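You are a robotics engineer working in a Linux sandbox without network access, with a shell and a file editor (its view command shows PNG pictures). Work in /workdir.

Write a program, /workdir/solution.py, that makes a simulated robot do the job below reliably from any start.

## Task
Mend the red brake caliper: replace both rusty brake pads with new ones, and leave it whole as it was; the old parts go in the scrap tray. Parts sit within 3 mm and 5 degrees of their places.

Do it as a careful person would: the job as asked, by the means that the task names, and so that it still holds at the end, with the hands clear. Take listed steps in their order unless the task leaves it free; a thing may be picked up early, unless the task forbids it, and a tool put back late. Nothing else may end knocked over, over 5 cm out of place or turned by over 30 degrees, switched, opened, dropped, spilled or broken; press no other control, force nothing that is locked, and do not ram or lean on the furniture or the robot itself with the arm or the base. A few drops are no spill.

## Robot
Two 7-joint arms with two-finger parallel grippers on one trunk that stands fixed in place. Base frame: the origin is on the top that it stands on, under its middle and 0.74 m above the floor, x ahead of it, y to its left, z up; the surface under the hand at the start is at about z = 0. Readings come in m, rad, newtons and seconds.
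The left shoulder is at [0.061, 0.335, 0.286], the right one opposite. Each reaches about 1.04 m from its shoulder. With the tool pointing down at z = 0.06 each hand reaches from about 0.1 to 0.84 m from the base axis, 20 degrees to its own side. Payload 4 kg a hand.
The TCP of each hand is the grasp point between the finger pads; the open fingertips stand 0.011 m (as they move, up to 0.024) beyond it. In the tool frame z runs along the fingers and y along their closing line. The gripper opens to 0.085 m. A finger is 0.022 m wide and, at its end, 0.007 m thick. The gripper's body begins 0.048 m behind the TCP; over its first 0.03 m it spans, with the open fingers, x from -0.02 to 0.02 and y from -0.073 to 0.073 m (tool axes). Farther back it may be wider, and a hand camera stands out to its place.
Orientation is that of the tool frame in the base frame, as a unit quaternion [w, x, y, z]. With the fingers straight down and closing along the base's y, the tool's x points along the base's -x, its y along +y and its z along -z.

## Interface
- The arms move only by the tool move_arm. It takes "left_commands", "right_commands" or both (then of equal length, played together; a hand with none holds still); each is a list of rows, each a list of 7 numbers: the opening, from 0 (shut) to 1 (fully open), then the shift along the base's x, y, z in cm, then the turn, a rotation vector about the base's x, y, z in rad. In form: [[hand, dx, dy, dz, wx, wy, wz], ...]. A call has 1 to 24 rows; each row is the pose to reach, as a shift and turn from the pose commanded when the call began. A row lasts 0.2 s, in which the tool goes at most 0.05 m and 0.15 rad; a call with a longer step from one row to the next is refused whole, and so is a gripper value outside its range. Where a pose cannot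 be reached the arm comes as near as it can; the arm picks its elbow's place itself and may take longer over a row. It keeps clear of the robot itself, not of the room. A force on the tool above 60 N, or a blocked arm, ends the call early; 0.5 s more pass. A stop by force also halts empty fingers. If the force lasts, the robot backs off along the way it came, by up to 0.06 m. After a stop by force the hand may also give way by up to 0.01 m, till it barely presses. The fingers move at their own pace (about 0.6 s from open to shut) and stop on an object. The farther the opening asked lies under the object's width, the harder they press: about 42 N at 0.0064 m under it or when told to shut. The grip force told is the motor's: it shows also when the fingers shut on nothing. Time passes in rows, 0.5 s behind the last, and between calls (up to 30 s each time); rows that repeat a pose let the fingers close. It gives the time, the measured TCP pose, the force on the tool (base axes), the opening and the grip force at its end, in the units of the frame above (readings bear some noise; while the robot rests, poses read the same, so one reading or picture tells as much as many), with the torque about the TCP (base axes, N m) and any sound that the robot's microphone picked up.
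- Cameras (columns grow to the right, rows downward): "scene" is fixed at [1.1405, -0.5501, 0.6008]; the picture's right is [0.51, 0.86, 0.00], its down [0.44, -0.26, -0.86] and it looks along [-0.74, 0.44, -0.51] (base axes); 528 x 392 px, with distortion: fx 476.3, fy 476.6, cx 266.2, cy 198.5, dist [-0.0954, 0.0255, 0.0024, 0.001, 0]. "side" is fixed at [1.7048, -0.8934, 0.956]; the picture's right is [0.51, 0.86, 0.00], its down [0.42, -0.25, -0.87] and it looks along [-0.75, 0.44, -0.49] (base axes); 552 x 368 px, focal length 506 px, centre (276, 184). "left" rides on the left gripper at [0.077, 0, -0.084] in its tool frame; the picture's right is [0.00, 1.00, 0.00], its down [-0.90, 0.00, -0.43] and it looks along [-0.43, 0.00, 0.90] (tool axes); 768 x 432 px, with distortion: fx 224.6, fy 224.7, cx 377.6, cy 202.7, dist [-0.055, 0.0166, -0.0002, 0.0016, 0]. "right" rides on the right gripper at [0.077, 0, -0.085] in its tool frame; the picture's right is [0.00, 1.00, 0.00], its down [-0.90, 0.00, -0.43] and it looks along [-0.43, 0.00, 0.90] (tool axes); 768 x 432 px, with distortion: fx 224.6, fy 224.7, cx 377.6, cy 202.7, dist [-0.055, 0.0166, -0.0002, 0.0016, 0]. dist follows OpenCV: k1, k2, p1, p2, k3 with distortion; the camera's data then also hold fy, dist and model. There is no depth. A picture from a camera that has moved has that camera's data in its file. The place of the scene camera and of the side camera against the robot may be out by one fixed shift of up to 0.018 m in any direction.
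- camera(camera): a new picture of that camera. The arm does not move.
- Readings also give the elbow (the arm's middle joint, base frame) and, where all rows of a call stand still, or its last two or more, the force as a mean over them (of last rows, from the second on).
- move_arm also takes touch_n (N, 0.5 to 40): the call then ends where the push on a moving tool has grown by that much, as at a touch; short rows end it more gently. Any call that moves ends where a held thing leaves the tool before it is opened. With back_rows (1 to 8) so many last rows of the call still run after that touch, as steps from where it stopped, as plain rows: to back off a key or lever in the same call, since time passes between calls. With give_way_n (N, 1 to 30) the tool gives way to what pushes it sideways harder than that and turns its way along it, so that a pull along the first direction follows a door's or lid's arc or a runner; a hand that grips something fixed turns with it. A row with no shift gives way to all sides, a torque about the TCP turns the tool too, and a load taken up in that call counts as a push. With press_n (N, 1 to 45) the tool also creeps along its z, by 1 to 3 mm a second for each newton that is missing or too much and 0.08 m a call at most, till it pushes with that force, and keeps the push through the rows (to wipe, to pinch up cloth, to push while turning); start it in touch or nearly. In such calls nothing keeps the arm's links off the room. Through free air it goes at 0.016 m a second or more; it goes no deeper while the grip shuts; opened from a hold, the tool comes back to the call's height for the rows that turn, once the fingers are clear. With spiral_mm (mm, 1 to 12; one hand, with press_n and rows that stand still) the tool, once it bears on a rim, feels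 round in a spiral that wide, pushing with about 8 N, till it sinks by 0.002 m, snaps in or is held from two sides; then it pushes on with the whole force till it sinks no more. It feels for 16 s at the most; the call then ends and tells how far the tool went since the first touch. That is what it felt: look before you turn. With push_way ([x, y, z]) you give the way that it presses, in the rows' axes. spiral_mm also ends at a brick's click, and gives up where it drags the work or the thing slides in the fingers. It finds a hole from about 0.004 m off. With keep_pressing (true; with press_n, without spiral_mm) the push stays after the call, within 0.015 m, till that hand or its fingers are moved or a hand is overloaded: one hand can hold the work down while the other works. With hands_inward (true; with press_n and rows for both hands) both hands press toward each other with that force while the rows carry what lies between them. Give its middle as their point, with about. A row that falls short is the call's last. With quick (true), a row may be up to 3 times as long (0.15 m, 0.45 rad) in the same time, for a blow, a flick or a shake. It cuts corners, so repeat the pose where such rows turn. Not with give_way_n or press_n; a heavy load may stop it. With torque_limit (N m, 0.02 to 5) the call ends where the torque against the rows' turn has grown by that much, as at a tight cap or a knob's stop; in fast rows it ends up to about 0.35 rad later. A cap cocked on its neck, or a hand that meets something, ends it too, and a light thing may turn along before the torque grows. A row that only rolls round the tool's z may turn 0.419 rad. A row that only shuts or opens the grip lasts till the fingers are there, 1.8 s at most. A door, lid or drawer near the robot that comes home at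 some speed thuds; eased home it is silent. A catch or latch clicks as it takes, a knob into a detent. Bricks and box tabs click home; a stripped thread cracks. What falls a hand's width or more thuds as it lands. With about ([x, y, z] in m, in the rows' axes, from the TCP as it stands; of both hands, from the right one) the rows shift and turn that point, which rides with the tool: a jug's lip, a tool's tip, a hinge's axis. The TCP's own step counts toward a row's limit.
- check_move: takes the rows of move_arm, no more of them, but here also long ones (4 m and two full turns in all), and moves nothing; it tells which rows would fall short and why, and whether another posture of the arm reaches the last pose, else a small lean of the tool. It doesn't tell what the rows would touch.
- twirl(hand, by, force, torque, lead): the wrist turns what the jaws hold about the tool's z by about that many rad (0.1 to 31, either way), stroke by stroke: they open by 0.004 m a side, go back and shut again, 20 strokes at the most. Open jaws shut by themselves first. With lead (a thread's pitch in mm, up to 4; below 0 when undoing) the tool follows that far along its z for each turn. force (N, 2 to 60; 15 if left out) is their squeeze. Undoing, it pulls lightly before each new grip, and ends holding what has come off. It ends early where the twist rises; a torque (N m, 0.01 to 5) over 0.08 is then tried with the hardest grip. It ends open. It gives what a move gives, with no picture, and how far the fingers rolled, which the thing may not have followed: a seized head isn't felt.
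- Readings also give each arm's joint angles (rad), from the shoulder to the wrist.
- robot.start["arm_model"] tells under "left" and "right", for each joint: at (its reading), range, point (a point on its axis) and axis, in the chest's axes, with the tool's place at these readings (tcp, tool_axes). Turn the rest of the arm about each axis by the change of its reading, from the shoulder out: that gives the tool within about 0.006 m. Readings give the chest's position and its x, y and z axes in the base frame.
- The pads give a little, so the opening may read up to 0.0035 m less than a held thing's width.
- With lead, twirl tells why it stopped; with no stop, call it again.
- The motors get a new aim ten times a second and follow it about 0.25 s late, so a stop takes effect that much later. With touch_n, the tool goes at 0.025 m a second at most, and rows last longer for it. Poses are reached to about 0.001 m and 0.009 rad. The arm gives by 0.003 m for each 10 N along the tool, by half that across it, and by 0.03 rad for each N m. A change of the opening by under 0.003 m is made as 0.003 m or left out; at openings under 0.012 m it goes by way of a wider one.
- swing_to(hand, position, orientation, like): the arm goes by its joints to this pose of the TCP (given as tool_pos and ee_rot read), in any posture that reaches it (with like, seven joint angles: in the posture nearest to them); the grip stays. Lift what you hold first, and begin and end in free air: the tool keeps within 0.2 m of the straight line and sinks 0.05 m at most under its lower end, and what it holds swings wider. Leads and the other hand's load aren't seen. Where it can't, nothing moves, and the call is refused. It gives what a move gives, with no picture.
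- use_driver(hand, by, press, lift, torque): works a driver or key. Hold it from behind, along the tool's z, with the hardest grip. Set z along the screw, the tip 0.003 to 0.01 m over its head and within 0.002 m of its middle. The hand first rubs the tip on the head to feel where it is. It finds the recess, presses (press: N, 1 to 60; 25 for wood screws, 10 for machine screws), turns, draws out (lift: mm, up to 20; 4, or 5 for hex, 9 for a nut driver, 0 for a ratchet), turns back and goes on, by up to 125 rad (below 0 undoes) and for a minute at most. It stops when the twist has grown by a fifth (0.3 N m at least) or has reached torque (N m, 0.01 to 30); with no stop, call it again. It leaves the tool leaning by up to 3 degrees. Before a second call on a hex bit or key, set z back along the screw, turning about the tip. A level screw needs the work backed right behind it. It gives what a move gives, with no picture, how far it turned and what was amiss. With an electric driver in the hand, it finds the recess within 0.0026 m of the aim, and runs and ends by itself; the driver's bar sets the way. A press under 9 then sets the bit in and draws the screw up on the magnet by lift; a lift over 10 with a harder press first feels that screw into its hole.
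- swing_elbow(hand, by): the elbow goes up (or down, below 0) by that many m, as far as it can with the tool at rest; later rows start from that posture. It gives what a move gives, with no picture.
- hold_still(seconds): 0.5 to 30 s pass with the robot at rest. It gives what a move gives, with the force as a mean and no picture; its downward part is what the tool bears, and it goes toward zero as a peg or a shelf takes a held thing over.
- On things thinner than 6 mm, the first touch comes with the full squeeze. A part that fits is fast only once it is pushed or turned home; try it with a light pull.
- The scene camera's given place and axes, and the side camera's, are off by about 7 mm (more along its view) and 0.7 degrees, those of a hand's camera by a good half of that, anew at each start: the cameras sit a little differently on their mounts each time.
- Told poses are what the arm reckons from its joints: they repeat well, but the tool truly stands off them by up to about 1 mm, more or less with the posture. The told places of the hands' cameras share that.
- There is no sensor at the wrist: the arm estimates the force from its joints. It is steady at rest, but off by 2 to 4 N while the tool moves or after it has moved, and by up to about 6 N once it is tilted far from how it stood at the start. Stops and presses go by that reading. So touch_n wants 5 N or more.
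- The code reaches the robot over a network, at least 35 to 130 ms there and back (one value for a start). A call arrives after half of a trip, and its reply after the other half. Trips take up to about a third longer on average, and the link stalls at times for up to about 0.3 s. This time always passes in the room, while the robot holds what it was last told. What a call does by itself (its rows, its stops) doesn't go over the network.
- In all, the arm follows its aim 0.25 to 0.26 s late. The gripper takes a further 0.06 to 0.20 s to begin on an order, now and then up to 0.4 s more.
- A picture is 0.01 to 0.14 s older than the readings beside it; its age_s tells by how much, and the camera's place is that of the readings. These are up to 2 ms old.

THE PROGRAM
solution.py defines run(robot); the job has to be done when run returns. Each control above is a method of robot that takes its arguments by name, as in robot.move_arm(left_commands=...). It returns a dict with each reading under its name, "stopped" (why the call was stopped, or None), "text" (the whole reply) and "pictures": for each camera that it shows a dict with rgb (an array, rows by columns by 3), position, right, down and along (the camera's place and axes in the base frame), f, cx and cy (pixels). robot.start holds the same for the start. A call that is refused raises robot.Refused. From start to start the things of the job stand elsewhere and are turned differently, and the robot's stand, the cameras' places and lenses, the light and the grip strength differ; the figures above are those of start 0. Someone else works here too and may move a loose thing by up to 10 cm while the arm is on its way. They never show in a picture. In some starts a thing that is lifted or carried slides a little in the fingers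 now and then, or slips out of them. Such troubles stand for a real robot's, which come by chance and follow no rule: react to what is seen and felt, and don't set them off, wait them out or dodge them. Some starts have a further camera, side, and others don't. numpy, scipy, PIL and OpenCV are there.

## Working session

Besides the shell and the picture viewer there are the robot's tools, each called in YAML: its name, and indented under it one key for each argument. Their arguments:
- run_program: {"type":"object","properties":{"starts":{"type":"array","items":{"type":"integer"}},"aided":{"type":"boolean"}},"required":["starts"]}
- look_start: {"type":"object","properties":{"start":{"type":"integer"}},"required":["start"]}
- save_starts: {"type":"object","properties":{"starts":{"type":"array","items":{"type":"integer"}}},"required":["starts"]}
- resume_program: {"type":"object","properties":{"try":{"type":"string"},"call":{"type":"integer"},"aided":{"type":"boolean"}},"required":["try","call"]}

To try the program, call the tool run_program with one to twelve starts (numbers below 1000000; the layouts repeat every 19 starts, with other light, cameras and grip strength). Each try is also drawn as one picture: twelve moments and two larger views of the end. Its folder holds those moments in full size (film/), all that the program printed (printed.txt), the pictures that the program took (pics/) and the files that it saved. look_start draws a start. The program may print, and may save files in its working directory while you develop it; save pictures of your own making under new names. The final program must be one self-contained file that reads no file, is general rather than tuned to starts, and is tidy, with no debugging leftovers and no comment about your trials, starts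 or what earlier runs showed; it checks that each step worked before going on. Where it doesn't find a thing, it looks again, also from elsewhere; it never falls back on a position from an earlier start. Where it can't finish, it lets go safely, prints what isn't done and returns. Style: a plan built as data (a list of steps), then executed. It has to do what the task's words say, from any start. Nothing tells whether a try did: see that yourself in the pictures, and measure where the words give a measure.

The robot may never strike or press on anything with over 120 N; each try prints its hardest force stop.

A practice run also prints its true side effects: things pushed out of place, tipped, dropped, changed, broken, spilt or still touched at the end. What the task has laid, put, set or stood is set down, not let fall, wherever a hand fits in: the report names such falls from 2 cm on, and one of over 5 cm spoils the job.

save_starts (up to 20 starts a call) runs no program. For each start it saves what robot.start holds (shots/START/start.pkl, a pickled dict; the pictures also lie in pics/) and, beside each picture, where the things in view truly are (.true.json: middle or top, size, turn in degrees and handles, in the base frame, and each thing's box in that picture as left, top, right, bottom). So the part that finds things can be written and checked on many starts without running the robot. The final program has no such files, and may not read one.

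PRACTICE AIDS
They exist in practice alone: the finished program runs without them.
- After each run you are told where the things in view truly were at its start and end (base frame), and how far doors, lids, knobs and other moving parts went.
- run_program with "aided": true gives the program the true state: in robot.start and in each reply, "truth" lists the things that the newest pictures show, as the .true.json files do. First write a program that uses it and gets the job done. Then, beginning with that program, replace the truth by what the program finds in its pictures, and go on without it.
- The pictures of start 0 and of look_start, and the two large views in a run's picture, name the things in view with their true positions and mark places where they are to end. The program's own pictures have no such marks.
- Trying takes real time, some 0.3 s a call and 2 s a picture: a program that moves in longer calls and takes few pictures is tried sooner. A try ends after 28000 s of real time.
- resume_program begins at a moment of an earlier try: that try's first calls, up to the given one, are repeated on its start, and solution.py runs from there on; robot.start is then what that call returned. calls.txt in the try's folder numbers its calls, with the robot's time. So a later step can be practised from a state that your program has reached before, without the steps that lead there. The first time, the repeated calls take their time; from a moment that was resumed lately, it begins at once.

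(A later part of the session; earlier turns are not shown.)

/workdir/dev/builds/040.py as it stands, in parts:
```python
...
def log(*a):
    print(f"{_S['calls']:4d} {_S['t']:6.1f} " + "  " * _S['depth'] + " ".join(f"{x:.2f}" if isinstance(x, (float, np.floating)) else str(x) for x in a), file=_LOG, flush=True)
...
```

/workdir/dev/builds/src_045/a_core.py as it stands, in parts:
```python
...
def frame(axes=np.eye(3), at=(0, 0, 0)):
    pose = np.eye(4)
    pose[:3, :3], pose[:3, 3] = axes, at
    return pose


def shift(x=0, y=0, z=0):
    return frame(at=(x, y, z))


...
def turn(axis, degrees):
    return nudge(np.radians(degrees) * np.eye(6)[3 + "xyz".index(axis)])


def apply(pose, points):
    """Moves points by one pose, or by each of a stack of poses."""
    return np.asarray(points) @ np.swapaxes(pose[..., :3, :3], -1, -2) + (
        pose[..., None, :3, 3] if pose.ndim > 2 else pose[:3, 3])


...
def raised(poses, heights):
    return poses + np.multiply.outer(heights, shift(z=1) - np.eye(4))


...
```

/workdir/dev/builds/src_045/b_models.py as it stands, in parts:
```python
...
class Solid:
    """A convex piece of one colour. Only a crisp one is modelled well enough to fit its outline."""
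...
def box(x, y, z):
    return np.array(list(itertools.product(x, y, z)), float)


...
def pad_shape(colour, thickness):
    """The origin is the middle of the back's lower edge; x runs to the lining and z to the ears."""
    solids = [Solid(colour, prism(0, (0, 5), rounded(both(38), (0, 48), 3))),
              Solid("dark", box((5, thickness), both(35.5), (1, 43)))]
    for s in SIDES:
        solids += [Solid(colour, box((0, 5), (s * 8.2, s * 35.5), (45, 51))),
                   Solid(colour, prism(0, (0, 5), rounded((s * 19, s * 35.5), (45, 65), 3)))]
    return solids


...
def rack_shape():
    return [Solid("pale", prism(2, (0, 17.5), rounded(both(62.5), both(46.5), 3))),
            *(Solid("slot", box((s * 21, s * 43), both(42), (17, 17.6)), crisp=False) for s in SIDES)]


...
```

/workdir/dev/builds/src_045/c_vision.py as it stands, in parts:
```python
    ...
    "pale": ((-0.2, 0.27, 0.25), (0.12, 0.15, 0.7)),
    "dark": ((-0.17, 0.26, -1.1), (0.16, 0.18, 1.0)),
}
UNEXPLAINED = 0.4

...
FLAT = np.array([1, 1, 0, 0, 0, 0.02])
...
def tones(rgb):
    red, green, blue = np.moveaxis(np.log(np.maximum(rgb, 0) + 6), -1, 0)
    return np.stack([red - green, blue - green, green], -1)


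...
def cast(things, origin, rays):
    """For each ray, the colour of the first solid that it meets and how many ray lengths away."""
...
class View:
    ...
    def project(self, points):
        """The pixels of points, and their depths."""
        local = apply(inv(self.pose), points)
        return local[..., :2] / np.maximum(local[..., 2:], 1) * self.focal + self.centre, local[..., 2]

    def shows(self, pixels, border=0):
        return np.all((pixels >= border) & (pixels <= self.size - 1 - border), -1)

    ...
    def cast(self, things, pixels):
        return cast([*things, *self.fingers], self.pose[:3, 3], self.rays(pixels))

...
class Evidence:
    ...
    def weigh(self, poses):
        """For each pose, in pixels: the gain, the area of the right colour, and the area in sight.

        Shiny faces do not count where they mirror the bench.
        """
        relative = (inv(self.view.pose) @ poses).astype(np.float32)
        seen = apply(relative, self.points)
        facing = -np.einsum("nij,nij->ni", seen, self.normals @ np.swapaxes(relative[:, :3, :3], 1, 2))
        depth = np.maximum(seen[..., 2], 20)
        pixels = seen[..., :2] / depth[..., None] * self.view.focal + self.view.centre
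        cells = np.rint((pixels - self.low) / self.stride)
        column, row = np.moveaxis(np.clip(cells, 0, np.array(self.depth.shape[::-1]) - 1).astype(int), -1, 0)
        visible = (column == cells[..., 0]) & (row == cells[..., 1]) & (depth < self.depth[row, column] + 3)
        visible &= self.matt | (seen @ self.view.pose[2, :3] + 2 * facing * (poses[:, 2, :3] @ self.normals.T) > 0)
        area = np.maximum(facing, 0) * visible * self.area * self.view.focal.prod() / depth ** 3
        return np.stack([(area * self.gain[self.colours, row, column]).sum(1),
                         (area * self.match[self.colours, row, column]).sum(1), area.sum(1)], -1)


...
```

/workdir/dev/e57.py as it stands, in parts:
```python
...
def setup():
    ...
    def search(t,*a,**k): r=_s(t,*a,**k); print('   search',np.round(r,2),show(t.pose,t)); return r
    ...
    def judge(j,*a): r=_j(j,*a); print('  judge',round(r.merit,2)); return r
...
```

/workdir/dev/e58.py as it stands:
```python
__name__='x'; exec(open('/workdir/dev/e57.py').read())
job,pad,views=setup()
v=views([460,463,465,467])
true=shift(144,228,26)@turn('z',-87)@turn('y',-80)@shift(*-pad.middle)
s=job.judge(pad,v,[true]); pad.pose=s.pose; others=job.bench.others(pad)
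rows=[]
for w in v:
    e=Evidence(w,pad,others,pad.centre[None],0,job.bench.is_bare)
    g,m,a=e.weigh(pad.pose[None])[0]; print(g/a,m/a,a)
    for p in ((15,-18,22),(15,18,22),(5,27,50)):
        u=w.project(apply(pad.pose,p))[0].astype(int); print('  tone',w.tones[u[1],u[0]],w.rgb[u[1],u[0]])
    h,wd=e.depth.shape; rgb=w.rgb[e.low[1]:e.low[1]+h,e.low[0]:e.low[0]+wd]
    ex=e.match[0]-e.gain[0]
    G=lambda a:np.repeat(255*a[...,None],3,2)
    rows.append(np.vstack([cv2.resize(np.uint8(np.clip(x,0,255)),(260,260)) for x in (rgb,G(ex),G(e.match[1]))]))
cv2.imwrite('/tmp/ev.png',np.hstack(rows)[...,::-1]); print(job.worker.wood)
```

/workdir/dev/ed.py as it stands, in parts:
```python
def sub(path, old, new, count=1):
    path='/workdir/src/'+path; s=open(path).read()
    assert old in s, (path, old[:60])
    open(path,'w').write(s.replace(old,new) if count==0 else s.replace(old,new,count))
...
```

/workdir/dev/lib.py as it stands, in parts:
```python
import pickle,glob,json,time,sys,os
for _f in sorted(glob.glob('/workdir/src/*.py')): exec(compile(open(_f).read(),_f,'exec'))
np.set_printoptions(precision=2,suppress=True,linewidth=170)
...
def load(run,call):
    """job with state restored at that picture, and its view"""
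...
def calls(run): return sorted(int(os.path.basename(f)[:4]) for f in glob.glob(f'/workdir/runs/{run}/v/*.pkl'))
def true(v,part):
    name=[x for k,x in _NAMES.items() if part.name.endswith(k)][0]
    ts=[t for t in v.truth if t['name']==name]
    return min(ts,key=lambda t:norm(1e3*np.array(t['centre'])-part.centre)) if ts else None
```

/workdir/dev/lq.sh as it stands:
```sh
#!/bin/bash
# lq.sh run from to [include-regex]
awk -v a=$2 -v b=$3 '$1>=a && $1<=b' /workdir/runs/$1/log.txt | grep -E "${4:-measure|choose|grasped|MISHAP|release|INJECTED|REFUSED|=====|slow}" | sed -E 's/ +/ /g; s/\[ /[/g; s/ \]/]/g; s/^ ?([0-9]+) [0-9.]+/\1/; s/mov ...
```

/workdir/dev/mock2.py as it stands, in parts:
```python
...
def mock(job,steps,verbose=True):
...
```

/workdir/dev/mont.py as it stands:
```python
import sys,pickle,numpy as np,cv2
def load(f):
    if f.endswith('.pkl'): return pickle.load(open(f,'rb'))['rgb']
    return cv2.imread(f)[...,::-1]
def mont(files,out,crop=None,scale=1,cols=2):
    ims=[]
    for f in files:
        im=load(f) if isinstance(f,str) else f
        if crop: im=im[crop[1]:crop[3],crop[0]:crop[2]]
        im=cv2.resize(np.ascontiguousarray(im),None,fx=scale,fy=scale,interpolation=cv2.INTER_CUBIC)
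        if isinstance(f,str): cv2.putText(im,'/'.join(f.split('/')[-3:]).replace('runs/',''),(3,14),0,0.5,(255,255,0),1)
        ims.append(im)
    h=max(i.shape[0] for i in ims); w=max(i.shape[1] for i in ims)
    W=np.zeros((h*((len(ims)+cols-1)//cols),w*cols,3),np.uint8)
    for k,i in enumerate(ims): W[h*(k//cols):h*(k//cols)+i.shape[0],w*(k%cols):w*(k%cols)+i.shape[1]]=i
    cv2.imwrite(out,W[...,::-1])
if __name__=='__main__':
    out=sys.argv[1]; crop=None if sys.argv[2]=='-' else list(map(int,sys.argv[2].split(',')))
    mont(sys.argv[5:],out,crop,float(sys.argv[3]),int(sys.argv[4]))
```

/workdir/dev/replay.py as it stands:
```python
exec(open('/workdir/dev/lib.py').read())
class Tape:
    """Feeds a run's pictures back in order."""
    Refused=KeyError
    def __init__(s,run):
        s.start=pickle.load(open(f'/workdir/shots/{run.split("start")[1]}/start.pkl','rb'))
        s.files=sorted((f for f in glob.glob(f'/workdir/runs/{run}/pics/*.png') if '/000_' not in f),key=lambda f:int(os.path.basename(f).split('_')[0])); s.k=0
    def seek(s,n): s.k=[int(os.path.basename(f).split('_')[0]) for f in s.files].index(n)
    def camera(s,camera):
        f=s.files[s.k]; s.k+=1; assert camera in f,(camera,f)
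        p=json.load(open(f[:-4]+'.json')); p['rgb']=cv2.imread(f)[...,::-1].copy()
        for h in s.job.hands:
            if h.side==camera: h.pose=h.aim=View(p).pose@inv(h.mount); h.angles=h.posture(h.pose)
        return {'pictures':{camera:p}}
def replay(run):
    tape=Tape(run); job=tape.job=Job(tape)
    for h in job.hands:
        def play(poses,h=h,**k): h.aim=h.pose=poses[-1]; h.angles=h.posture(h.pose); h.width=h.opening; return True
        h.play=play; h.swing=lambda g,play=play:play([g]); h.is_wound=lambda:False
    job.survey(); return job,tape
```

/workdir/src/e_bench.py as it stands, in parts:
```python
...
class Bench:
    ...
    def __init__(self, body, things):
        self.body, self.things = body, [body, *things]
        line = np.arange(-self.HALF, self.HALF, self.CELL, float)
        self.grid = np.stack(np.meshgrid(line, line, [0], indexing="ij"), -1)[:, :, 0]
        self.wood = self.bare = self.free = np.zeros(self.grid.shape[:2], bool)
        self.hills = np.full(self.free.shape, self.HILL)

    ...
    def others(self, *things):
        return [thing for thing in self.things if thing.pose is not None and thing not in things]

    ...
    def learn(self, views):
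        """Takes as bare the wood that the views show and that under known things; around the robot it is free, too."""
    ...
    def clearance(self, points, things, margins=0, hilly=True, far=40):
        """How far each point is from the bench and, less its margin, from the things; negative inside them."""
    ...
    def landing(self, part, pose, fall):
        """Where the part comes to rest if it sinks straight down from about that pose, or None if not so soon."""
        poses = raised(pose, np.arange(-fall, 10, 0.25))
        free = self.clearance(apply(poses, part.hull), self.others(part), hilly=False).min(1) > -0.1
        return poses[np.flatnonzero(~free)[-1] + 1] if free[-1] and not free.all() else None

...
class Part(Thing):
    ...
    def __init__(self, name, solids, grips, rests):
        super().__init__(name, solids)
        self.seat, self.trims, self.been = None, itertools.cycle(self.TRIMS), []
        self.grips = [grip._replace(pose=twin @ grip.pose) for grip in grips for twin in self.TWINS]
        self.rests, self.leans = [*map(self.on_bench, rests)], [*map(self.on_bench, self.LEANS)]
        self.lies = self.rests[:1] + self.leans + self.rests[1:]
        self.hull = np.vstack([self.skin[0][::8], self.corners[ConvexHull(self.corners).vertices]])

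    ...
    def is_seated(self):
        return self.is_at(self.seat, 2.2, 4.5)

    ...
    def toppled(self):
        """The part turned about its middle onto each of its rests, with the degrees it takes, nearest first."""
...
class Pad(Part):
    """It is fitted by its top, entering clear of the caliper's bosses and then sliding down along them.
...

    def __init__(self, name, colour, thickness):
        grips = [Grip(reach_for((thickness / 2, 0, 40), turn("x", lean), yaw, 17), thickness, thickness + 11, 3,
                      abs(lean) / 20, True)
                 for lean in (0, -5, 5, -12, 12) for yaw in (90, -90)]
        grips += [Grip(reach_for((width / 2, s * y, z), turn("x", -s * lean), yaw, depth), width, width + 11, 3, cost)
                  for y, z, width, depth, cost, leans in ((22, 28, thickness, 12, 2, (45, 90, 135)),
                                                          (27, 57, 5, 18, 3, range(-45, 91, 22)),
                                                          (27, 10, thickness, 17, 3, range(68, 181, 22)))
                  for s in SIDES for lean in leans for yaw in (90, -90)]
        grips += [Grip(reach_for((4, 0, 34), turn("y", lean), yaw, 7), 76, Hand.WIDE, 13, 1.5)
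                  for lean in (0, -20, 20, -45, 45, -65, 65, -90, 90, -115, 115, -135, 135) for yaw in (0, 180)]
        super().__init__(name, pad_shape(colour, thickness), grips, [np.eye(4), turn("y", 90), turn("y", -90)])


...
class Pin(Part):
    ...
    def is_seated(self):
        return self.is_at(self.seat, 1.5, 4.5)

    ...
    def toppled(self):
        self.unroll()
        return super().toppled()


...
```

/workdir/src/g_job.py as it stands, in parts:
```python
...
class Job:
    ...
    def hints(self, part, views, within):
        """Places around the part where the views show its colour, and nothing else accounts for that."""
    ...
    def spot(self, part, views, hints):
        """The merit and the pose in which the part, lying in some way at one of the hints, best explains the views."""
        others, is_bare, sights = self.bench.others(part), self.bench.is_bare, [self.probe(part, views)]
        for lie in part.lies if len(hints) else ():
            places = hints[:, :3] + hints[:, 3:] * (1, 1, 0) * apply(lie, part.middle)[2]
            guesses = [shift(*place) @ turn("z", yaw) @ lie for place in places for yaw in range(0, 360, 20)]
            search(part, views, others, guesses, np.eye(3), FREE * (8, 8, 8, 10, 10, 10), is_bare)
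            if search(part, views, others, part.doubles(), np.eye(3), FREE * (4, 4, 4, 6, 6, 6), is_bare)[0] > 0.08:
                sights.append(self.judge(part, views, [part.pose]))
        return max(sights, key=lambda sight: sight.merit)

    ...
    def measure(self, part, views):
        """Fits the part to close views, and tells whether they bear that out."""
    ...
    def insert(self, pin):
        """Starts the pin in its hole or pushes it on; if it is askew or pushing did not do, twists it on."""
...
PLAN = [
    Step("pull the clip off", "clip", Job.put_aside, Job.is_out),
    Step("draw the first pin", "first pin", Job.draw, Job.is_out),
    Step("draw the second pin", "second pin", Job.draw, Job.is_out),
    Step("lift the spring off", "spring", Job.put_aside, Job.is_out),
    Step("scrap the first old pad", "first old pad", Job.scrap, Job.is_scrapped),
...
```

```bash
cd /workdir && rm -rf /tmp/src052 && cp -r src /tmp/src052 && cat > /tmp/p.py <<'EOF'
exec(open('/workdir/dev/ed.py').read())
sub('c_vision.py', '''    "dark": ((-0.17, 0.26, -1.1), (0.16, 0.18, 1.0)),
''', '''    "dark": ((-0.17, 0.26, -1.1), (0.16, 0.18, 1.0)),
    "lining": ((-0.17, 0.26, -0.85), (0.16, 0.18, 1.0)),
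''')
sub('b_models.py','Solid("dark", box((5, thickness)','Solid("lining", box((5, thickness)')
EOF
python3 /tmp/p.py; python3 dev/e57.py 2>&1 | tail -32 &
cat > dev/e59.py <<'EOF'
# brightness of the lining at measured poses
exec(open('/workdir/dev/lib.py').read()); import re
out=[]
for f in sorted(glob.glob('/workdir/runs/04[024]_*/log.txt')+glob.glob('/workdir/runs/050_*/log.txt')):
    run=f.split('/')[3]
    for l in open(f):
        m=re.match(r' *(\d+) +\S+ +measure (\w+ \w+ pad) True \[(.*?)\] ypr \[(.*?)\].*err \[(.*?)\]',l)
        if not m: continue
        c,name=int(m[1]),m[2]; pos,ypr,e=(np.array(m[k].split(),float) for k in (3,4,5))
        if norm(e)>3 or not os.path.exists(f'/workdir/runs/{run}/v/{c:04d}.pkl'): continue
        R=Rotation.from_euler('ZYX',ypr,degrees=True).as_matrix()
        if R[2,2]>0.9 and np.random.rand()<0.8: continue
        job,v=load(run,c); p=job.parts[name]; p.pose=frame(R,pos)@shift(*-p.middle)
        pts=apply(p.pose,np.array([(p.corners[:,0].max(),y,z) for y in (-25,-12,12,25) for z in (15,25,35)])); u,d=v.project(pts)
        col,far=v.cast([p,*job.bench.others(p)],u); ok=(np.abs(far-d)<1)&v.shows(u)
        if ok.sum()>2: out.append([R[2,0],'new' in name,*np.median(v.tones[u[ok,1].astype(int),u[ok,0].astype(int)],0)])
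out=np.array(out)
for new in 0,1:
  for lo,hi in (-1,0.3),(0.3,1.1):
    s=out[(out[:,0]>lo)&(out[:,0]<hi)&(out[:,1]==new)]
    if len(s): print(new,lo,len(s),np.percentile(s[:,2:],[5,50,95],axis=0).T.tolist().__repr__()[:0],*np.percentile(s[:,2:],[5,50,95],axis=0).T)
EOF
python3 dev/e59.py; wait
```

```text
0 -1 9  [-0.18 -0.14 -0.07] [0.24 0.27 0.3 ] [-1.87 -1.55 -1.37]
0 0.3 31  [-0.19 -0.15 -0.14] [0.23 0.25 0.3 ] [-0.93 -0.79 -0.44]
1 -1 16  [-0.18 -0.17 -0.14] [0.23 0.26 0.28] [-1.51 -0.87 -0.64]
1 0.3 38  [-0.17 -0.16 -0.16] [0.23 0.23 0.24] [-0.47 -0.34 -0.25]
rack [146. 171.   9.] ypr [-90.   0.   0.] up [0. 0. 1.] slot [146. 203.  36.] ypr [-90.   0.   0.] up [0. 0. 1.]
   search [-0.09  0.51] [146. 223.  27.] ypr [-84.  21.   5.] up [-0.36  0.09  0.93]
   fit  pad 0.25 [146. 205.  47.] ypr [-89.   1.  -2.] up [-0.01 -0.03  1.  ]
   search [-0.24  0.51] [149. 212.  50.] ypr [-91.   0.  -0.] up [-0. -0.  1.]
   fit  pad 0.22 [149. 211.  50.] ypr [-90.   0.  -0.] up [-0. -0.  1.]
   search [-0.25  0.51] [149. 211.  50.] ypr [-90.   0.  -0.] up [-0. -0.  1.]
  judge -0.13
   fit tray 0 [ 221. -356.   15.] ypr [-105.    0.    0.] up [0. 0. 1.]
   search [0.36 0.79] [111. 255. -10.] ypr [ 58. -25.   7.] up [0.41 0.1  0.9 ]
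   search [0.32 0.76] [112. 256. -10.] ypr [ 66. -29.   4.] up [0.49 0.06 0.87]
   fit  pad 0.25 [111. 256. -10.] ypr [ 66. -29.   5.] up [0.48 0.07 0.87]
   search [0.25 0.71] [111. 256. -10.] ypr [ 66. -29.   5.] up [0.48 0.07 0.87]
  judge -6.0
   search [0.13 0.58] [132. 255. -19.] ypr [ 62.  71. -10.] up [-0.94 -0.06  0.32]
   search [0.27 0.65] [132. 251. -19.] ypr [ 45.  75. -31.] up [-0.97 -0.14  0.22]
   fit  pad 0.29 [133. 248. -19.] ypr [ 44.  73. -34.] up [-0.96 -0.17  0.25]
   search [0.11 0.55] [133. 248. -19.] ypr [ 44.  73. -34.] up [-0.96 -0.17  0.25]
  judge -5.49
   search [0.24 0.81] [141. 244.   4.] ypr [  94.  -67. -178.] up [ 0.92 -0.01 -0.39]
   search [0.25 0.81] [140. 245.   4.] ypr [ 94. -69. 177.] up [ 0.93  0.02 -0.36]
   fit  pad 0.24 [141. 242.  12.] ypr [  87.  -69. -172.] up [ 0.93 -0.05 -0.36]
   search [0.03 0.64] [141. 242.  12.] ypr [  87.  -69. -172.] up [ 0.93 -0.05 -0.36]
  judge -0.34
False
from truth
   fit  pad 0.71 [144. 228.  25.] ypr [-97. -88.   7.] up [1.   0.   0.03]
   search [0.02 0.74] [144. 228.  25.] ypr [-97. -88.   7.] up [1.   0.   0.03]
  judge 0.76
```

```bash
cd /workdir && sed -n 117,124p src/b_models.py; cat dev/mock2.py | cut -c1-200; grep -n "pad_shape\|Pad(" src/*.py | cut -c1-170
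```

```text
def body_shape(shoulders):
    """The robot's mast and the columns of its arms."""
    return [Solid("body", lathe(2, (0, 0), (0, 55), (110, 55)), crisp=False),
            Solid("body", lathe(2, (0, 0), (100, 25)), lathe(2, (-100, 0), (800, 25)), crisp=False),
            *(Solid("body", lathe(2, (x, y), (0, 95), (z + 60, 95)), crisp=False) for x, y, z in shoulders)]


def tray_shape():
# run:part:step:calls -> measures the part, then plays the step with ideal physics
exec(open('/workdir/dev/lib.py').read())
np.set_printoptions(precision=1,suppress=True,linewidth=190)
_search=search
def mock(job,steps,verbose=True):
    w=job.worker; hand=w.hand
    S=dict(rows=0,bad=0,w=0,worst=99)
    def play(poses,**k):
        P=np.array(poses); a=hand.posture(P); room=np.minimum(a-hand.limits[:,0],hand.limits[:,1]-a); room[:,3]=np.minimum(room[:,3],a[:,3]-0.1)
        if room.min()<0: print('      UNREACHABLE',P[room.min(1).argmin()][:3,3],a[room.min(1).argmin()])
        m=job.bench.clearance(apply(P,hand_points(round(hand.width))),[job.bench.body]).min()
        if m<-12:
            Q=apply(P,hand_points(round(hand.width))).reshape(-1,3); c=job.bench.clearance(Q,[job.bench.body]); k=c.argmin()
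            print('      mast' if job.bench.clearance(Q[k:k+1],[job.bench.body],hilly=False)[0]<-12 else '      hill',round(m),Q[k].round(),hand_points(round(hand.width))[k%len(hand_points(round(hand.
        if w.held and P[:,2,3].max()>S.get('top',(0,))[0]: S['top']=(round(P[:,2,3].max()),w.held.name.replace(' ','_'),*P[P[:,2,3].argmax()][:2,3].round())
        S['rows']+=len(poses); hand.aim=hand.pose=poses[-1]; hand.angles=a[-1]; hand.width=max(hand.opening,S['w']); hand.heard='snap'; return True
    hand.play=play; hand.swing=lambda g:play([g]); hand.opening=85
    g0=w.grasp
    def grasp(part,grip): S['w']=grip.width; g0(part,grip)
    w.grasp=grasp; w.picture=lambda:None; globals()['search']=lambda *a:(1,1); hand.is_wound=lambda:False; job.track_tray=lambda v:True
    r0=w.release
    def release(): w.expect(); r0(); S['w']=0
    w.release=release
    def set_down(goal):
        p=w.held; hand.move(goal@w.grip.pose); w.release(); p.pose=p.toppled()[0][0] if 'old' not in p.name else goal@turn('y',np.degrees(np.arcsin(goal[2,2]))*-np.sign(goal[2,0]))
        p.pose=raised(p.pose,-apply(p.pose,p.corners)[:,2].min()+3*('old' in p.name))
    w.set_down=set_down
    f0=w.feel
    def feel(*g,**k):
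        r=f0(*g,**k); p=w.held
        if p is not None and p.seat is not None and p.is_at(p.seat,16,5) and p.pose[2,3]<p.seat[2,3]-1: hand.move(raised(hand.aim,p.seat[2,3]-p.pose[2,3])); w.expect()
        return r
    w.feel=feel
    def shove(ax,d): hand.move(ax@shift(-d)@inv(ax)@hand.aim)
    w.shove=shove
    def find(p,sides):
        n=len(w.look(p.centre,170,2,p))
        if n<2: print('      views',n)
        if isinstance(p,Pin): p.unroll()
        if p.is_seated(): p.pose=p.seat
    job.find=find
    def take(part,grip):
        if not w.held: w.grasp(part,grip); w.lift()
    job.take=take; c0=w.pair
    def choose(part,*a,**k):
        t=time.time(); r=c0(part,*a,**k)
        if sys._getframe(1).f_code.co_name not in ('choose','put_aside') or len(a)==3 and sys._getframe(1).f_code.co_name=='put_aside': return r
        if not r: print('   none %.0fs'%(time.time()-t))
        elif verbose:
            A=(w.held.pose if w.held else part.pose)@r[0].pose; B=r[1]@r[0].pose
            print('   grip',r[0].pose[:3,3],'w',r[0].width,'c %.1f'%r[0].cost,'z',A[:3,2],'goal',r[1][:3,3],'z',B[:3,2],'strain %.1f'%hand.strain(B),'%.1fs'%(time.time()-t))
        return r
    w.pair=choose; t0=time.time()
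    for step in steps:
        print(step.words)
        try: job.perform(step)
        except GiveUp as e: print('GIVE UP',step.words,e); break
    print('cpu %.0f'%(time.time()-t0),*S.get('top',()))
_rec=Job.recover
def recover(j):
    print('   MISHAP',sys.exc_info()[1]); j.n=getattr(j,'n',0)+1
    if j.n>3: raise GiveUp('mock')
    _rec(j)
Job.recover=recover
for a in sys.argv[1:]:
    if ':' not in a:
        d=pickle.load(open(f'/workdir/runs/{a}/step0.pkl','rb')); _jobs.clear(); job,v=load(a,[c for c in calls(a) if c>d['calls']][1]); print('##',a,int(a.split('start')[1])%19); mock(job,PLAN); cont
    run,name,ks,cs=a.split(':')[:4]; run=run if '_' in run else '028_start'+run; cs=[int(c) for c in cs.split(',')]; _jobs.clear(); search=_search
    vs=[load(run,x)[1] for x in cs]; job=load(run,cs[0])[0]; p=job.parts[name]; job.worker.held=None
    ok=job.measure(p,vs); t=true(vs[0],p); print('##',a,ok,p.centre,'err',t and p.centre-1e3*np.array(t['centre']),'ypr',Rotation.from_matrix(p.pose[:3,:3]).as_euler('ZYX',True))
    mock(job,[PLAN[int(k)] for k in ks.split(',')])
src/b_models.py:70:def pad_shape(colour, thickness):
src/e_bench.py:216:class Pad(Part):
src/e_bench.py:236:        super().__init__(name, pad_shape(colour, thickness), grips, [np.eye(4), turn("y", 90), turn("y", -90)])
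src/g_job.py:20:            Clip("clip"), Spring("spring"), Pin("first pin"), Pin("second pin"), Pad("first old pad", "rust", 8),
src/g_job.py:21:            Pad("second old pad", "rust", 8), Pad("first new pad", "blue", 15), Pad("second new pad", "blue", 15))}
src/g_job.py:115:        pads = [solid.moved(slot) for slot in RACK_SLOTS for solid in pad_shape("blue", 15)]
```

```bash
cd /workdir && cp /tmp/src052/*.py src/ && cat > /tmp/p.py <<'EOF'
exec(open('/workdir/dev/ed.py').read())
sub('c_vision.py', '''    "dark": ((-0.17, 0.26, -1.1), (0.16, 0.18, 1.0)),
''', '''    "grey": ((-0.17, 0.25, -0.7), (0.16, 0.18, 0.95)),
    "dark": ((-0.17, 0.26, -1.1), (0.16, 0.18, 1.0)),
''')
sub('b_models.py','def pad_shape(colour, thickness):','''# The colours of a pad's back and lining, and its thickness.
OLD_PAD, NEW_PAD = ("rust", "dark", 8), ("blue", "grey", 15)


def pad_shape(colour, lining, thickness):''')
sub('b_models.py','Solid("dark", box((5, thickness)','Solid(lining, box((5, thickness)')
sub('e_bench.py','def __init__(self, name, colour, thickness):','def __init__(self, name, colour, lining, thickness):')
sub('e_bench.py','''        super().__init__(name, pad_shape(colour, thickness), grips, [np.eye(4), turn("y", 90), turn("y", -90)])''',
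'''        rests = np.eye(4), turn("y", 90), turn("y", -90)
        super().__init__(name, pad_shape(colour, lining, thickness), grips, rests)''')
sub('g_job.py','''Pad("first old pad", "rust", 8),
            Pad("second old pad", "rust", 8), Pad("first new pad", "blue", 15), Pad("second new pad", "blue", 15))}''',
'''Pad("first old pad", *OLD_PAD),
            Pad("second old pad", *OLD_PAD), Pad("first new pad", *NEW_PAD), Pad("second new pad", *NEW_PAD))}''')
sub('g_job.py','pad_shape("blue", 15)]','pad_shape(*NEW_PAD)]')
sub('c_vision.py','''        Shiny faces do not count where they mirror the bench.
''','''        Shiny faces do not count where they mirror the bench, and what is sunk into the bench counts against a pose.
''')
sub('c_vision.py','''        area = np.maximum(facing, 0) * visible * self.area * self.view.focal.prod() / depth ** 3
        return np.stack([(area * self.gain[self.colours, row, column]).sum(1),
''','''        sunk = seen @ self.view.pose[2, :3] + self.view.pose[2, 3] < -6
        area, lost = np.maximum(facing, 0) * [visible, sunk] * self.area * self.view.focal.prod() / depth ** 3
        return np.stack([(area * self.gain[self.colours, row, column] - lost * UNEXPLAINED).sum(1),
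''')
EOF
python3 /tmp/p.py; python3 dev/lint.py; python3 dev/e57.py 2>&1 | tail -24
```

```text
unused def run
rack [146. 171.   9.] ypr [-90.   0.   0.] up [0. 0. 1.] slot [146. 203.  36.] ypr [-90.   0.   0.] up [0. 0. 1.]
   search [-0.08  0.53] [142. 222.  31.] ypr [-84.  22.   8.] up [-0.37  0.12  0.92]
   fit  pad 0.25 [146. 205.  47.] ypr [-89.   0.  -2.] up [-0.01 -0.03  1.  ]
   search [-0.22  0.53] [149. 212.  50.] ypr [-91.   0.  -0.] up [-0. -0.  1.]
   fit  pad 0.21 [148. 211.  50.] ypr [-91.   0.  -0.] up [-0. -0.  1.]
   search [-0.22  0.53] [148. 211.  50.] ypr [-91.   0.  -0.] up [-0. -0.  1.]
  judge -0.09
   fit tray 0 [ 221. -356.   15.] ypr [-105.    0.    0.] up [0. 0. 1.]
   search [-0.21  0.83] [103. 253.  -7.] ypr [ 65. -17.  17.] up [0.3  0.29 0.91]
   search [-0.16  0.82] [103. 254.  -6.] ypr [ 64. -17.  18.] up [0.3  0.3  0.91]
   search [0. 0.] [ 92. 294.   2.] ypr [-56.  81. -19.] up [-0.99 -0.05  0.14]
   search [0. 0.] [ 92. 294.   2.] ypr [-56.  81. -19.] up [-0.99 -0.05  0.14]
   search [0.24 0.82] [140. 246.   4.] ypr [  90.  -71. -179.] up [ 0.95 -0.01 -0.32]
   search [0.24 0.82] [140. 246.   4.] ypr [  90.  -71. -179.] up [ 0.95 -0.01 -0.32]
   fit  pad 0.26 [141. 242.  12.] ypr [  84.  -70. -170.] up [ 0.94 -0.06 -0.33]
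   search [0.05 0.67] [141. 242.  12.] ypr [  84.  -70. -170.] up [ 0.94 -0.06 -0.33]
  judge -0.29
False
from truth
   fit  pad 0.71 [144. 228.  25.] ypr [-96. -88.   5.] up [1.   0.   0.04]
   search [0.05 0.76] [144. 228.  25.] ypr [-96. -88.   5.] up [1.   0.   0.04]
  judge 0.8
```

```bash
cd /workdir && sed -i 's/Solid("slot", box((s \* 21/Solid("steel", box((s * 21/' src/b_models.py && python3 dev/e57.py 2>&1 | tail -17; python3 dev/e58.py | grep -v tone
```

```text
   search [-0.23  0.74] [106. 255. -10.] ypr [ 70. -21.   9.] up [0.36 0.15 0.92]
   search [-0.25  0.82] [102. 253.  -8.] ypr [ 68. -21.  12.] up [0.36 0.19 0.91]
   search [0.08 0.66] [134. 241.  -3.] ypr [-62.  27. 140.] up [-0.46  0.58 -0.68]
   search [0.17 0.74] [136. 237.   7.] ypr [-65.  23. 160.] up [-0.39  0.31 -0.87]
   fit  pad 0.21 [137. 238.   6.] ypr [-65.  21. 161.] up [-0.37  0.31 -0.88]
   search [0.16 0.73] [137. 238.   6.] ypr [-65.  21. 161.] up [-0.37  0.31 -0.88]
  judge -4.15
   search [0.2  0.78] [135. 245.   6.] ypr [ 93. -72. 175.] up [ 0.95  0.03 -0.3 ]
   search [0.24 0.87] [136. 244.   4.] ypr [  90.  -67. -177.] up [ 0.92 -0.02 -0.39]
   fit  pad 0.29 [134. 245.   6.] ypr [ 97. -69. 175.] up [ 0.93  0.03 -0.36]
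   search [0.14 0.75] [134. 245.   6.] ypr [ 97. -69. 175.] up [ 0.93  0.03 -0.36]
  judge -1.02
False
from truth
   fit  pad 0.71 [144. 228.  25.] ypr [-96. -88.   5.] up [1.   0.   0.04]
   search [0.1  0.76] [144. 228.  25.] ypr [-96. -88.   5.] up [1.   0.   0.04]
  judge 0.91
0.12348290886426429 0.7645219525891962 6094.313201993122
0.08289205151166171 0.7634013539518892 6260.944387318529
0.08083064162303627 0.7561456557991932 5869.012515365807
0.11700224834240956 0.7683386905414081 5588.341797455288
[ 0.18 -0.29  4.94]
```

```bash
cd /workdir && cat > /tmp/p.py <<'EOF'
exec(open('/workdir/dev/ed.py').read())
sub('g_job.py','''                sights.append(self.judge(part, views, [part.pose]))
''','''                free, landing = part.pose, self.bench.landing(part, raised(part.toppled()[0][0], 25), 50)
                if landing is not None:
                    search(part, views, others, [landing], np.eye(3), 8 * FLAT, is_bare)
                sights += [self.judge(part, views, [start]) for start in (free, part.pose)]
''')
EOF
python3 /tmp/p.py; cat > dev/e60.py <<'EOF'
__name__='x'; exec(open('/workdir/dev/e57.py').read())
job,pad,views=setup(); slot=pad.pose; T=np.array([144,228,26])
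for ns in [460,463,465,467],[460,465],[514,516,518,520]:
    v=views(ns); pad.pose=raised(slot,14); t=time.time(); r=job.measure(pad,v); print(ns,r,(pad.centre-T).round(1),round(job.judge(pad,v,[pad.pose]).merit,2),round(time.time()-t))
for ns in [472,479,482],[505,508,510]:
    v=views(ns); pad.pose=raised(slot,14); s=job.spot(pad,v,job.hints(pad,v,170)); pad.pose=s.pose; print('spot',ns,round(s.merit,2),(pad.centre-T).round(1))
EOF
mkdir -p /tmp/alt && cp src/*.py /tmp/alt/ && cp /tmp/src052/c_vision.py /tmp/alt/ && sed -i 's/    "dark": ((-0.17, 0.26, -1.1)/    "grey": ((-0.17, 0.25, -0.7), (0.16, 0.18, 0.95)),\n&/' /tmp/alt/c_vision.py && sed -i 's/Solid("steel", box((s \* 21/Solid("slot", box((s * 21/' /tmp/alt/b_models.py
sed -i "s#sorted(glob.glob('/workdir/src/\*.py'))#sorted(glob.glob(os.environ.get('SRC','/workdir/src')+'/*.py'))#" dev/lib.py
(python3 dev/e60.py > /tmp/a.txt 2>&1 &) ; SRC=/tmp/alt python3 dev/e60.py > /tmp/b.txt 2>&1; sleep 8; echo all changes; cat /tmp/a.txt; echo only grey+landing; cat /tmp/b.txt
```

```text
all changes
[460, 463, 465, 467] False [  5.1 -16.9  24.2] -0.14 16
[460, 465] True [-0.9  1.6 -3.3] 0.75 8
[514, 516, 518, 520] True [-0.5 -0.5 -0.2] 1.08 25
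spot [472, 479, 482] 0.57 [ -0.8 -21.3  -1. ]
spot [505, 508, 510] 0.99 [-0.7 -0.8 -0.3]
only grey+landing
[460, 463, 465, 467] False [  4.5 -16.8  24.2] -0.09 19
[460, 465] False [0.6 2.5 5.3] -0.29 8
[514, 516, 518, 520] False [ -2.3 -21.7  24.2] -0.25 23
spot [472, 479, 482] -1.53 [ -2.1  17.  -20.9]
spot [505, 508, 510] -1.44 [ -8.6  17.1 -19.6]
```

```bash
cd /workdir && cat > /tmp/p.py <<'EOF'
exec(open('/workdir/dev/ed.py').read())
sub('e_bench.py','''        free = self.clearance(apply(poses, part.hull), self.others(part), hilly=False).min(1) > -0.1''',
'''        free = self.clearance(apply(poses, part.hull), self.others(part, self.body), hilly=False).min(1) > -0.1''')
EOF
python3 /tmp/p.py; cat > dev/e61.py <<'EOF'
import sys; sys.argv=sys.argv[:1]
exec(open('/workdir/dev/mock2.py').read())
exec(open('/workdir/dev/replay.py').read().split('\n',1)[1]); __name__='x'; exec(open('/workdir/dev/e57.py').read().split('\n',1)[1])
job,pad,views=setup(); v=views([460,463,465,467]); job.bench.learn(v)
pad.pose=job.judge(pad,v,[shift(144,228,26)@turn('z',-87)@turn('y',-80)@shift(*-pad.middle)]).pose
mock(job,[PLAN[7]])
EOF
(python3 dev/e60.py > /tmp/a.txt 2>&1 &) ; python3 dev/e61.py 2>&1 | tail -20; sleep 45; cat /tmp/a.txt
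```

```text
fit the second new pad
      mast -14 [ 94. 258. 137.] [-20. -74. -29.]
   none 0s
   none 0s
   none 0s
   none 0s
   grip [19.3  0.  31. ] w 76 c 2.2 z [-0.   0.4 -0.9] goal [ 496.2 -488.1    0. ] z [-0.2  0.4 -0.9] strain 0.0 37.7s
   none 0s
   grip [19.9 -0.  38.9] w 76 c 1.5 z [ 0.4 -0.6 -0.7] goal [220.   52.5   0. ] z [-0.  -0.7 -0.7] strain 0.3 2.9s
      UNREACHABLE [246.5 -79.7 330.4] [ 0.9  0.7  0.   1.2  0.   2.2 -0.2]
      hill -21 [403.  57. 269.] [-11. -45.  15.]
   grip [ 7.5  0.  57. ] w 15 c 0.1 z [ 0.  0. -1.] goal [164.6 -44.2  40. ] z [-0.  0. -1.] strain 0.1 0.1s
cpu 46 414 second_new_pad 520.0 -28.0
[460, 463, 465, 467] True [-0.2 -0.5 -0.9] 1.1 16
[460, 465] True [-0.1 -0.6 -0.8] 1.0 8
[514, 516, 518, 520] True [-0.9 -0.4 -0.8] 1.2 28
spot [472, 479, 482] 0.57 [ -0.8 -21.3  -1. ]
spot [505, 508, 510] 1.1 [-1.1 -0.5 -1. ]
```

```bash
cd /workdir && cat > dev/regress.py <<'EOF'
# measure on logged looks, against the truth
exec(open('/workdir/dev/lib.py').read()); import re,random
cases=[]
for f in sorted(glob.glob('/workdir/runs/04[024]_*/log.txt')+glob.glob('/workdir/runs/050_*/log.txt')):
    run=f.split('/')[3]; j=0
    for l in open(f):
        j+=' judge ' in l
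        m=re.match(r' *(\d+) +\S+ +measure ([a-z ]+) (True|False) ',l)
        if m: cases.append((run,int(m[1]),m[2],m[3],j>1+('pin' in m[2]))); j=0
random.seed(1); random.shuffle(cases)
hard=[c for c in cases if c[4]]; easy=[c for c in cases if not c[4]]; newp=[c for c in easy if 'new' in c[2]]; easy=[c for c in easy if 'new' not in c[2]]
print('#',len(hard),len(newp),len(easy),flush=True)
for run,c,name,was,h in [x for t in zip(hard,newp,easy) for x in t]:
    C=[x for x in calls(run) if x<=c][-4:]; vs=[]; B=None
    for x in C[::-1]:
        job,v=load(run,x); p=job.parts[name]
        if B is not None and (not np.allclose(B,p.pose) or job.worker.held or abs(norm(v.pose[:3,3]-p.centre)-D)>25): break
        if B is None: B,D=p.pose,norm(v.pose[:3,3]-p.centre)
        vs.insert(0,v)
    job=load(run,C[-1])[0]; p=job.parts[name]; t0=time.time(); ok=job.measure(p,vs); t=true(vs[-1],p)
    print(run,c,name.replace(' ','_'),int(h),len(vs),int(bool(ok)),'%.1f'%(norm(p.centre-1e3*np.array(t['centre'])) if t else 999),int(p.is_seated()),'%.1f'%(time.time()-t0),flush=True)
EOF
export OMP_NUM_THREADS=1 OPENBLAS_NUM_THREADS=1
(SRC=/tmp/src052 timeout 1100 python3 dev/regress.py > /tmp/old.txt 2>&1 &); (timeout 1100 python3 dev/regress.py > /tmp/new.txt 2>&1 &)
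cat > dev/cmpreg.py <<'EOF'
import numpy as np
R=[{tuple(l.split()[:3]):list(map(float,l.split()[3:])) for l in open(f) if l[0]=='0'} for f in ('/tmp/old.txt','/tmp/new.txt')]
K=[k for k in R[0] if k in R[1]]; print(len(R[0]),len(R[1]),len(K))
for r in R:
    a=np.array([r[k] for k in K]); ok=a[:,2]>0
    print('found',ok.sum(),'right',(ok&(a[:,3]<4)).sum(),'wrong',(ok&(a[:,3]>=4)).sum(),'median err',np.median(a[ok,3]),'cpu',a[:,5].sum().round())
for k in K:
    a,b=R[0][k],R[1][k]
    if a[2]!=b[2] or a[4]!=b[4] or (a[2] and abs(a[3]-b[3])>1): print(*k,a[1:],b[2:])
EOF
sleep 560; head -1 /tmp/old.txt; python3 dev/cmpreg.py
```

```text
# 285 137 1074
162 149 149
found 147 right 137 wrong 10 median err 0.9 cpu 489.0
found 147 right 138 wrong 9 median err 0.9 cpu 531.0
042_start1003 332 first_old_pad [2.0, 1.0, 6.3, 0.0, 0.6] [1.0, 1.0, 0.0, 0.9]
044_start310 787 first_pin [4.0, 1.0, 1.7, 1.0, 2.1] [1.0, 2.3, 0.0, 2.1]
050_start3003 919 second_pin [4.0, 1.0, 264.3, 0.0, 10.8] [1.0, 261.7, 0.0, 13.1]
050_start3003 1039 second_pin [4.0, 1.0, 271.1, 0.0, 9.6] [1.0, 263.1, 0.0, 13.1]
```

```bash
cd /workdir && sleep 520; python3 dev/cmpreg.py; awk '$6==1 && $7>=4' /tmp/new.txt | head -30
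```

```text
164 164 164
found 162 right 152 wrong 10 median err 1.0 cpu 536.0
found 162 right 153 wrong 9 median err 0.9 cpu 581.0
042_start1003 332 first_old_pad [2.0, 1.0, 6.3, 0.0, 0.6] [1.0, 1.0, 0.0, 0.9]
044_start310 787 first_pin [4.0, 1.0, 1.7, 1.0, 2.1] [1.0, 2.3, 0.0, 2.1]
050_start3003 919 second_pin [4.0, 1.0, 264.3, 0.0, 10.8] [1.0, 261.7, 0.0, 13.1]
050_start3003 1039 second_pin [4.0, 1.0, 271.1, 0.0, 9.6] [1.0, 263.1, 0.0, 13.1]
050_start3003 1009 second_pin 1 4 1 274.5 0 12.9
050_start3003 949 second_pin 1 4 1 261.9 0 12.2
050_start3003 979 second_pin 1 4 1 260.8 0 11.1
050_start3003 1149 second_pin 1 4 1 259.7 0 12.6
050_start3003 919 second_pin 1 4 1 261.7 0 13.1
050_start3003 1069 second_pin 1 4 1 261.3 0 14.1
050_start3003 1039 second_pin 1 4 1 263.1 0 13.1
044_start311 737 first_pin 1 4 1 175.1 0 22.1
050_start3055 614 second_pin 0 2 1 4.0 0 1.4
```

save_starts:
  starts: [4000,4001,4002,4003,4004,4005,4006,4007,4008,4009,4011,4012,4013]

```text
shots/4000: start.pkl, pics/000_scene.true.json, pics/000_right.true.json, pics/000_left.true.json, pics/000_side.true.json
shots/4001: start.pkl, pics/000_scene.true.json, pics/000_right.true.json, pics/000_left.true.json, pics/000_side.true.json
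shots/4002: start.pkl, pics/000_scene.true.json, pics/000_right.true.json, pics/000_left.true.json, pics/000_side.true.json
shots/4003: start.pkl, pics/000_scene.true.json, pics/000_right.true.json, pics/000_left.true.json, pics/000_side.true.json
shots/4004: start.pkl, pics/000_scene.true.json, pics/000_right.true.json, pics/000_left.true.json, pics/000_side.true.json
shots/4005: start.pkl, pics/000_scene.true.json, pics/000_right.true.json, pics/000_left.true.json, pics/000_side.true.json
shots/4006: start.pkl, pics/000_scene.true.json, pics/000_right.true.json, pics/000_left.true.json, pics/000_side.true.json
shots/4007: start.pkl, pics/000_scene.true.json, pics/000_right.true.json, pics/000_left.true.json, pics/000_side.true.json
shots/4008: start.pkl, pics/000_scene.true.json, pics/000_right.true.json, pics/000_left.true.json, pics/000_side.true.json
shots/4009: start.pkl, pics/000_scene.true.json, pics/000_right.true.json, pics/000_left.true.json, pics/000_side.true.json
shots/4011: start.pkl, pics/000_scene.true.json, pics/000_right.true.json, pics/000_left.true.json, pics/000_side.true.json
shots/4012: start.pkl, pics/000_scene.true.json, pics/000_right.true.json, pics/000_left.true.json, pics/000_side.true.json
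shots/4013: start.pkl, pics/000_scene.true.json, pics/000_right.true.json, pics/000_left.true.json, pics/000_side.true.json
```

```bash
cd /workdir && tail -4 /tmp/old.txt | cut -c1-200; tail -2 /tmp/new.txt | cut -c1-200; W=150 dev/lq.sh 050_start3003 880 985 | head -20; W=150 dev/lq.sh 044_start311 725 770 | head; grep -E "^ *(919|949) .*(judge|fit second)" runs/050_start3003/log.txt | sed -E 's/ +/ /g' | cut -c1-100 | head -20
```

```text
    result = (less_equal(abs(x - y), atol + rtol * abs(y))
                             ~~^~~
TypeError: unsupported operand type(s) for -: 'float' and 'NoneType'
                             ~~^~~
TypeError: unsupported operand type(s) for -: 'float' and 'NoneType'
882 measure pin False [-89 -166 -6.] ypr [90 -1.2 0.] err [-227 -94 -102] ty 1.0 tilt 91
888 measure pin False [-81 -165 4.4] ypr [-75 -18 0.] err [-219 -93 -91] ty 1.0 tilt 91
890 measure pin False [-47 -171 50] ypr [106 19 -0.] err [-185 -99 -45] ty 1.0 tilt 91
892 measure pin False [-47 -176 50] ypr [105 19 0.] err [-185 -104 -45] ty 1.0 tilt 91
908 measure pin True [188 173 5.1] ypr [-92 4.8 0.] err [50 245 -90] ty 1.0 tilt 91
      2 908 choose: none
908 MISHAP in drag there is no way to move the pin
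919 measure pin True [188 169 2.2] ypr [91 0.5 0.] err [50 241 -93] ty 1.0 tilt 91
919 slow measure 12
      2 919 choose: none
919 MISHAP in drag there is no way to move the pin
929 measure pin True [188 173 0.1] ypr [-90 -0.4 0.] err [50 245 -95] ty 1.0 tilt 91
      2 929 choose: none
929 MISHAP in drag there is no way to move the pin
939 measure pin True [187 167 2.1] ypr [91 -0.8 0.] err [49 239 -93] ty 1.0 tilt 91
      2 939 choose: none
939 MISHAP in drag there is no way to move the pin
949 measure pin True [188 166 0.6] ypr [90 -0.8 0.] err [50 238 -95] ty 1.0 tilt 91
      2 949 choose: none
949 MISHAP in drag there is no way to move the pin
726 measure pin True [708 -156 7.2] ypr [-89 -1.7 -0.] err [43 -59 3.2] ty -9.0 tilt 88
726 slow measure 13
      2 726 choose: none
726 MISHAP in drag there is no way to move the pin
737 measure pin True [794 -214 10] ypr [-179 -1.7 0.] err [129 -117 6.6] ty -9.0 tilt 88
737 slow measure 14
      2 737 choose: none
737 MISHAP in drag there is no way to move the pin
749 measure pin False [771 -210 4.1] ypr [177 2.6 0.] err [106 -113 0.1] ty -9.0 tilt 88
770 measure pin True [752 -102 7.4] ypr [179 -1.7 0.] err [87 -5.1 3.4] ty -9.0 tilt 88
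 919 2161.3 fit second pin 0.84 [189.1 173.5 1.7] ypr [-91.3 2.4 0.6] err [ 51.1 245.5 -94.3] true y
 919 2161.3 judge 0.97
 919 2161.3 fit second pin 0.12 [ 208.1 -135.7 71.5] ypr [-68.9 29.8 -0.4] seat [ 64.4 15.8 -24.5] e
 919 2161.3 fit second pin 0.85 [188.9 169.8 2.2] ypr [91.6 0.5 5.8] err [ 50.9 241.8 -93.8] true ya
 919 2161.3 judge 1.36
 919 2161.3 fit second pin 0.19 [204.4 106.4 69.7] ypr [ 81.3 -44.2 -17.7] err [ 66.4 178.4 -26.3] t
 919 2161.3 judge -4.23
 919 2161.3 fit second pin 0.16 [188.9 116.5 43.3] ypr [-132. 84.5 -137.6] err [ 50.9 188.5 -52.7] t
 919 2161.3 judge -0.64
 919 2161.3 fit second pin 0.85 [188.4 170.3 0.6] ypr [-90.3 -0.9 0. ] err [ 50.4 242.3 -95.4] true 
 919 2161.3 judge 1.35
 949 2272.0 fit second pin 0.82 [188.5 166.6 0.6] ypr [90.8 -0.8 -0. ] err [ 50.5 238.6 -95.4] true 
 949 2272.0 judge 1.34
 949 2272.0 fit second pin 0.06 [ 209. -138. 69.6] ypr [-69.5 29.3 -0.8] seat [ 66.7 16.7 -26.4] err
 949 2272.0 fit second pin 0.61 [189.3 163. 4.1] ypr [90.8 0.1 5.8] err [ 51.3 235. -91.9] true yaw 
 949 2272.0 judge 1.14
 949 2272.0 fit second pin 0.23 [201.5 117.4 56.1] ypr [ 84.3 -40.6 -1.4] err [ 63.5 189.4 -39.9] tr
 949 2272.0 judge -2.85
 949 2272.0 fit second pin 0.88 [187.8 171.8 -1. ] ypr [-90.6 0.1 0. ] err [ 49.8 243.8 -97. ] true 
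 949 2272.0 judge 1.10
```

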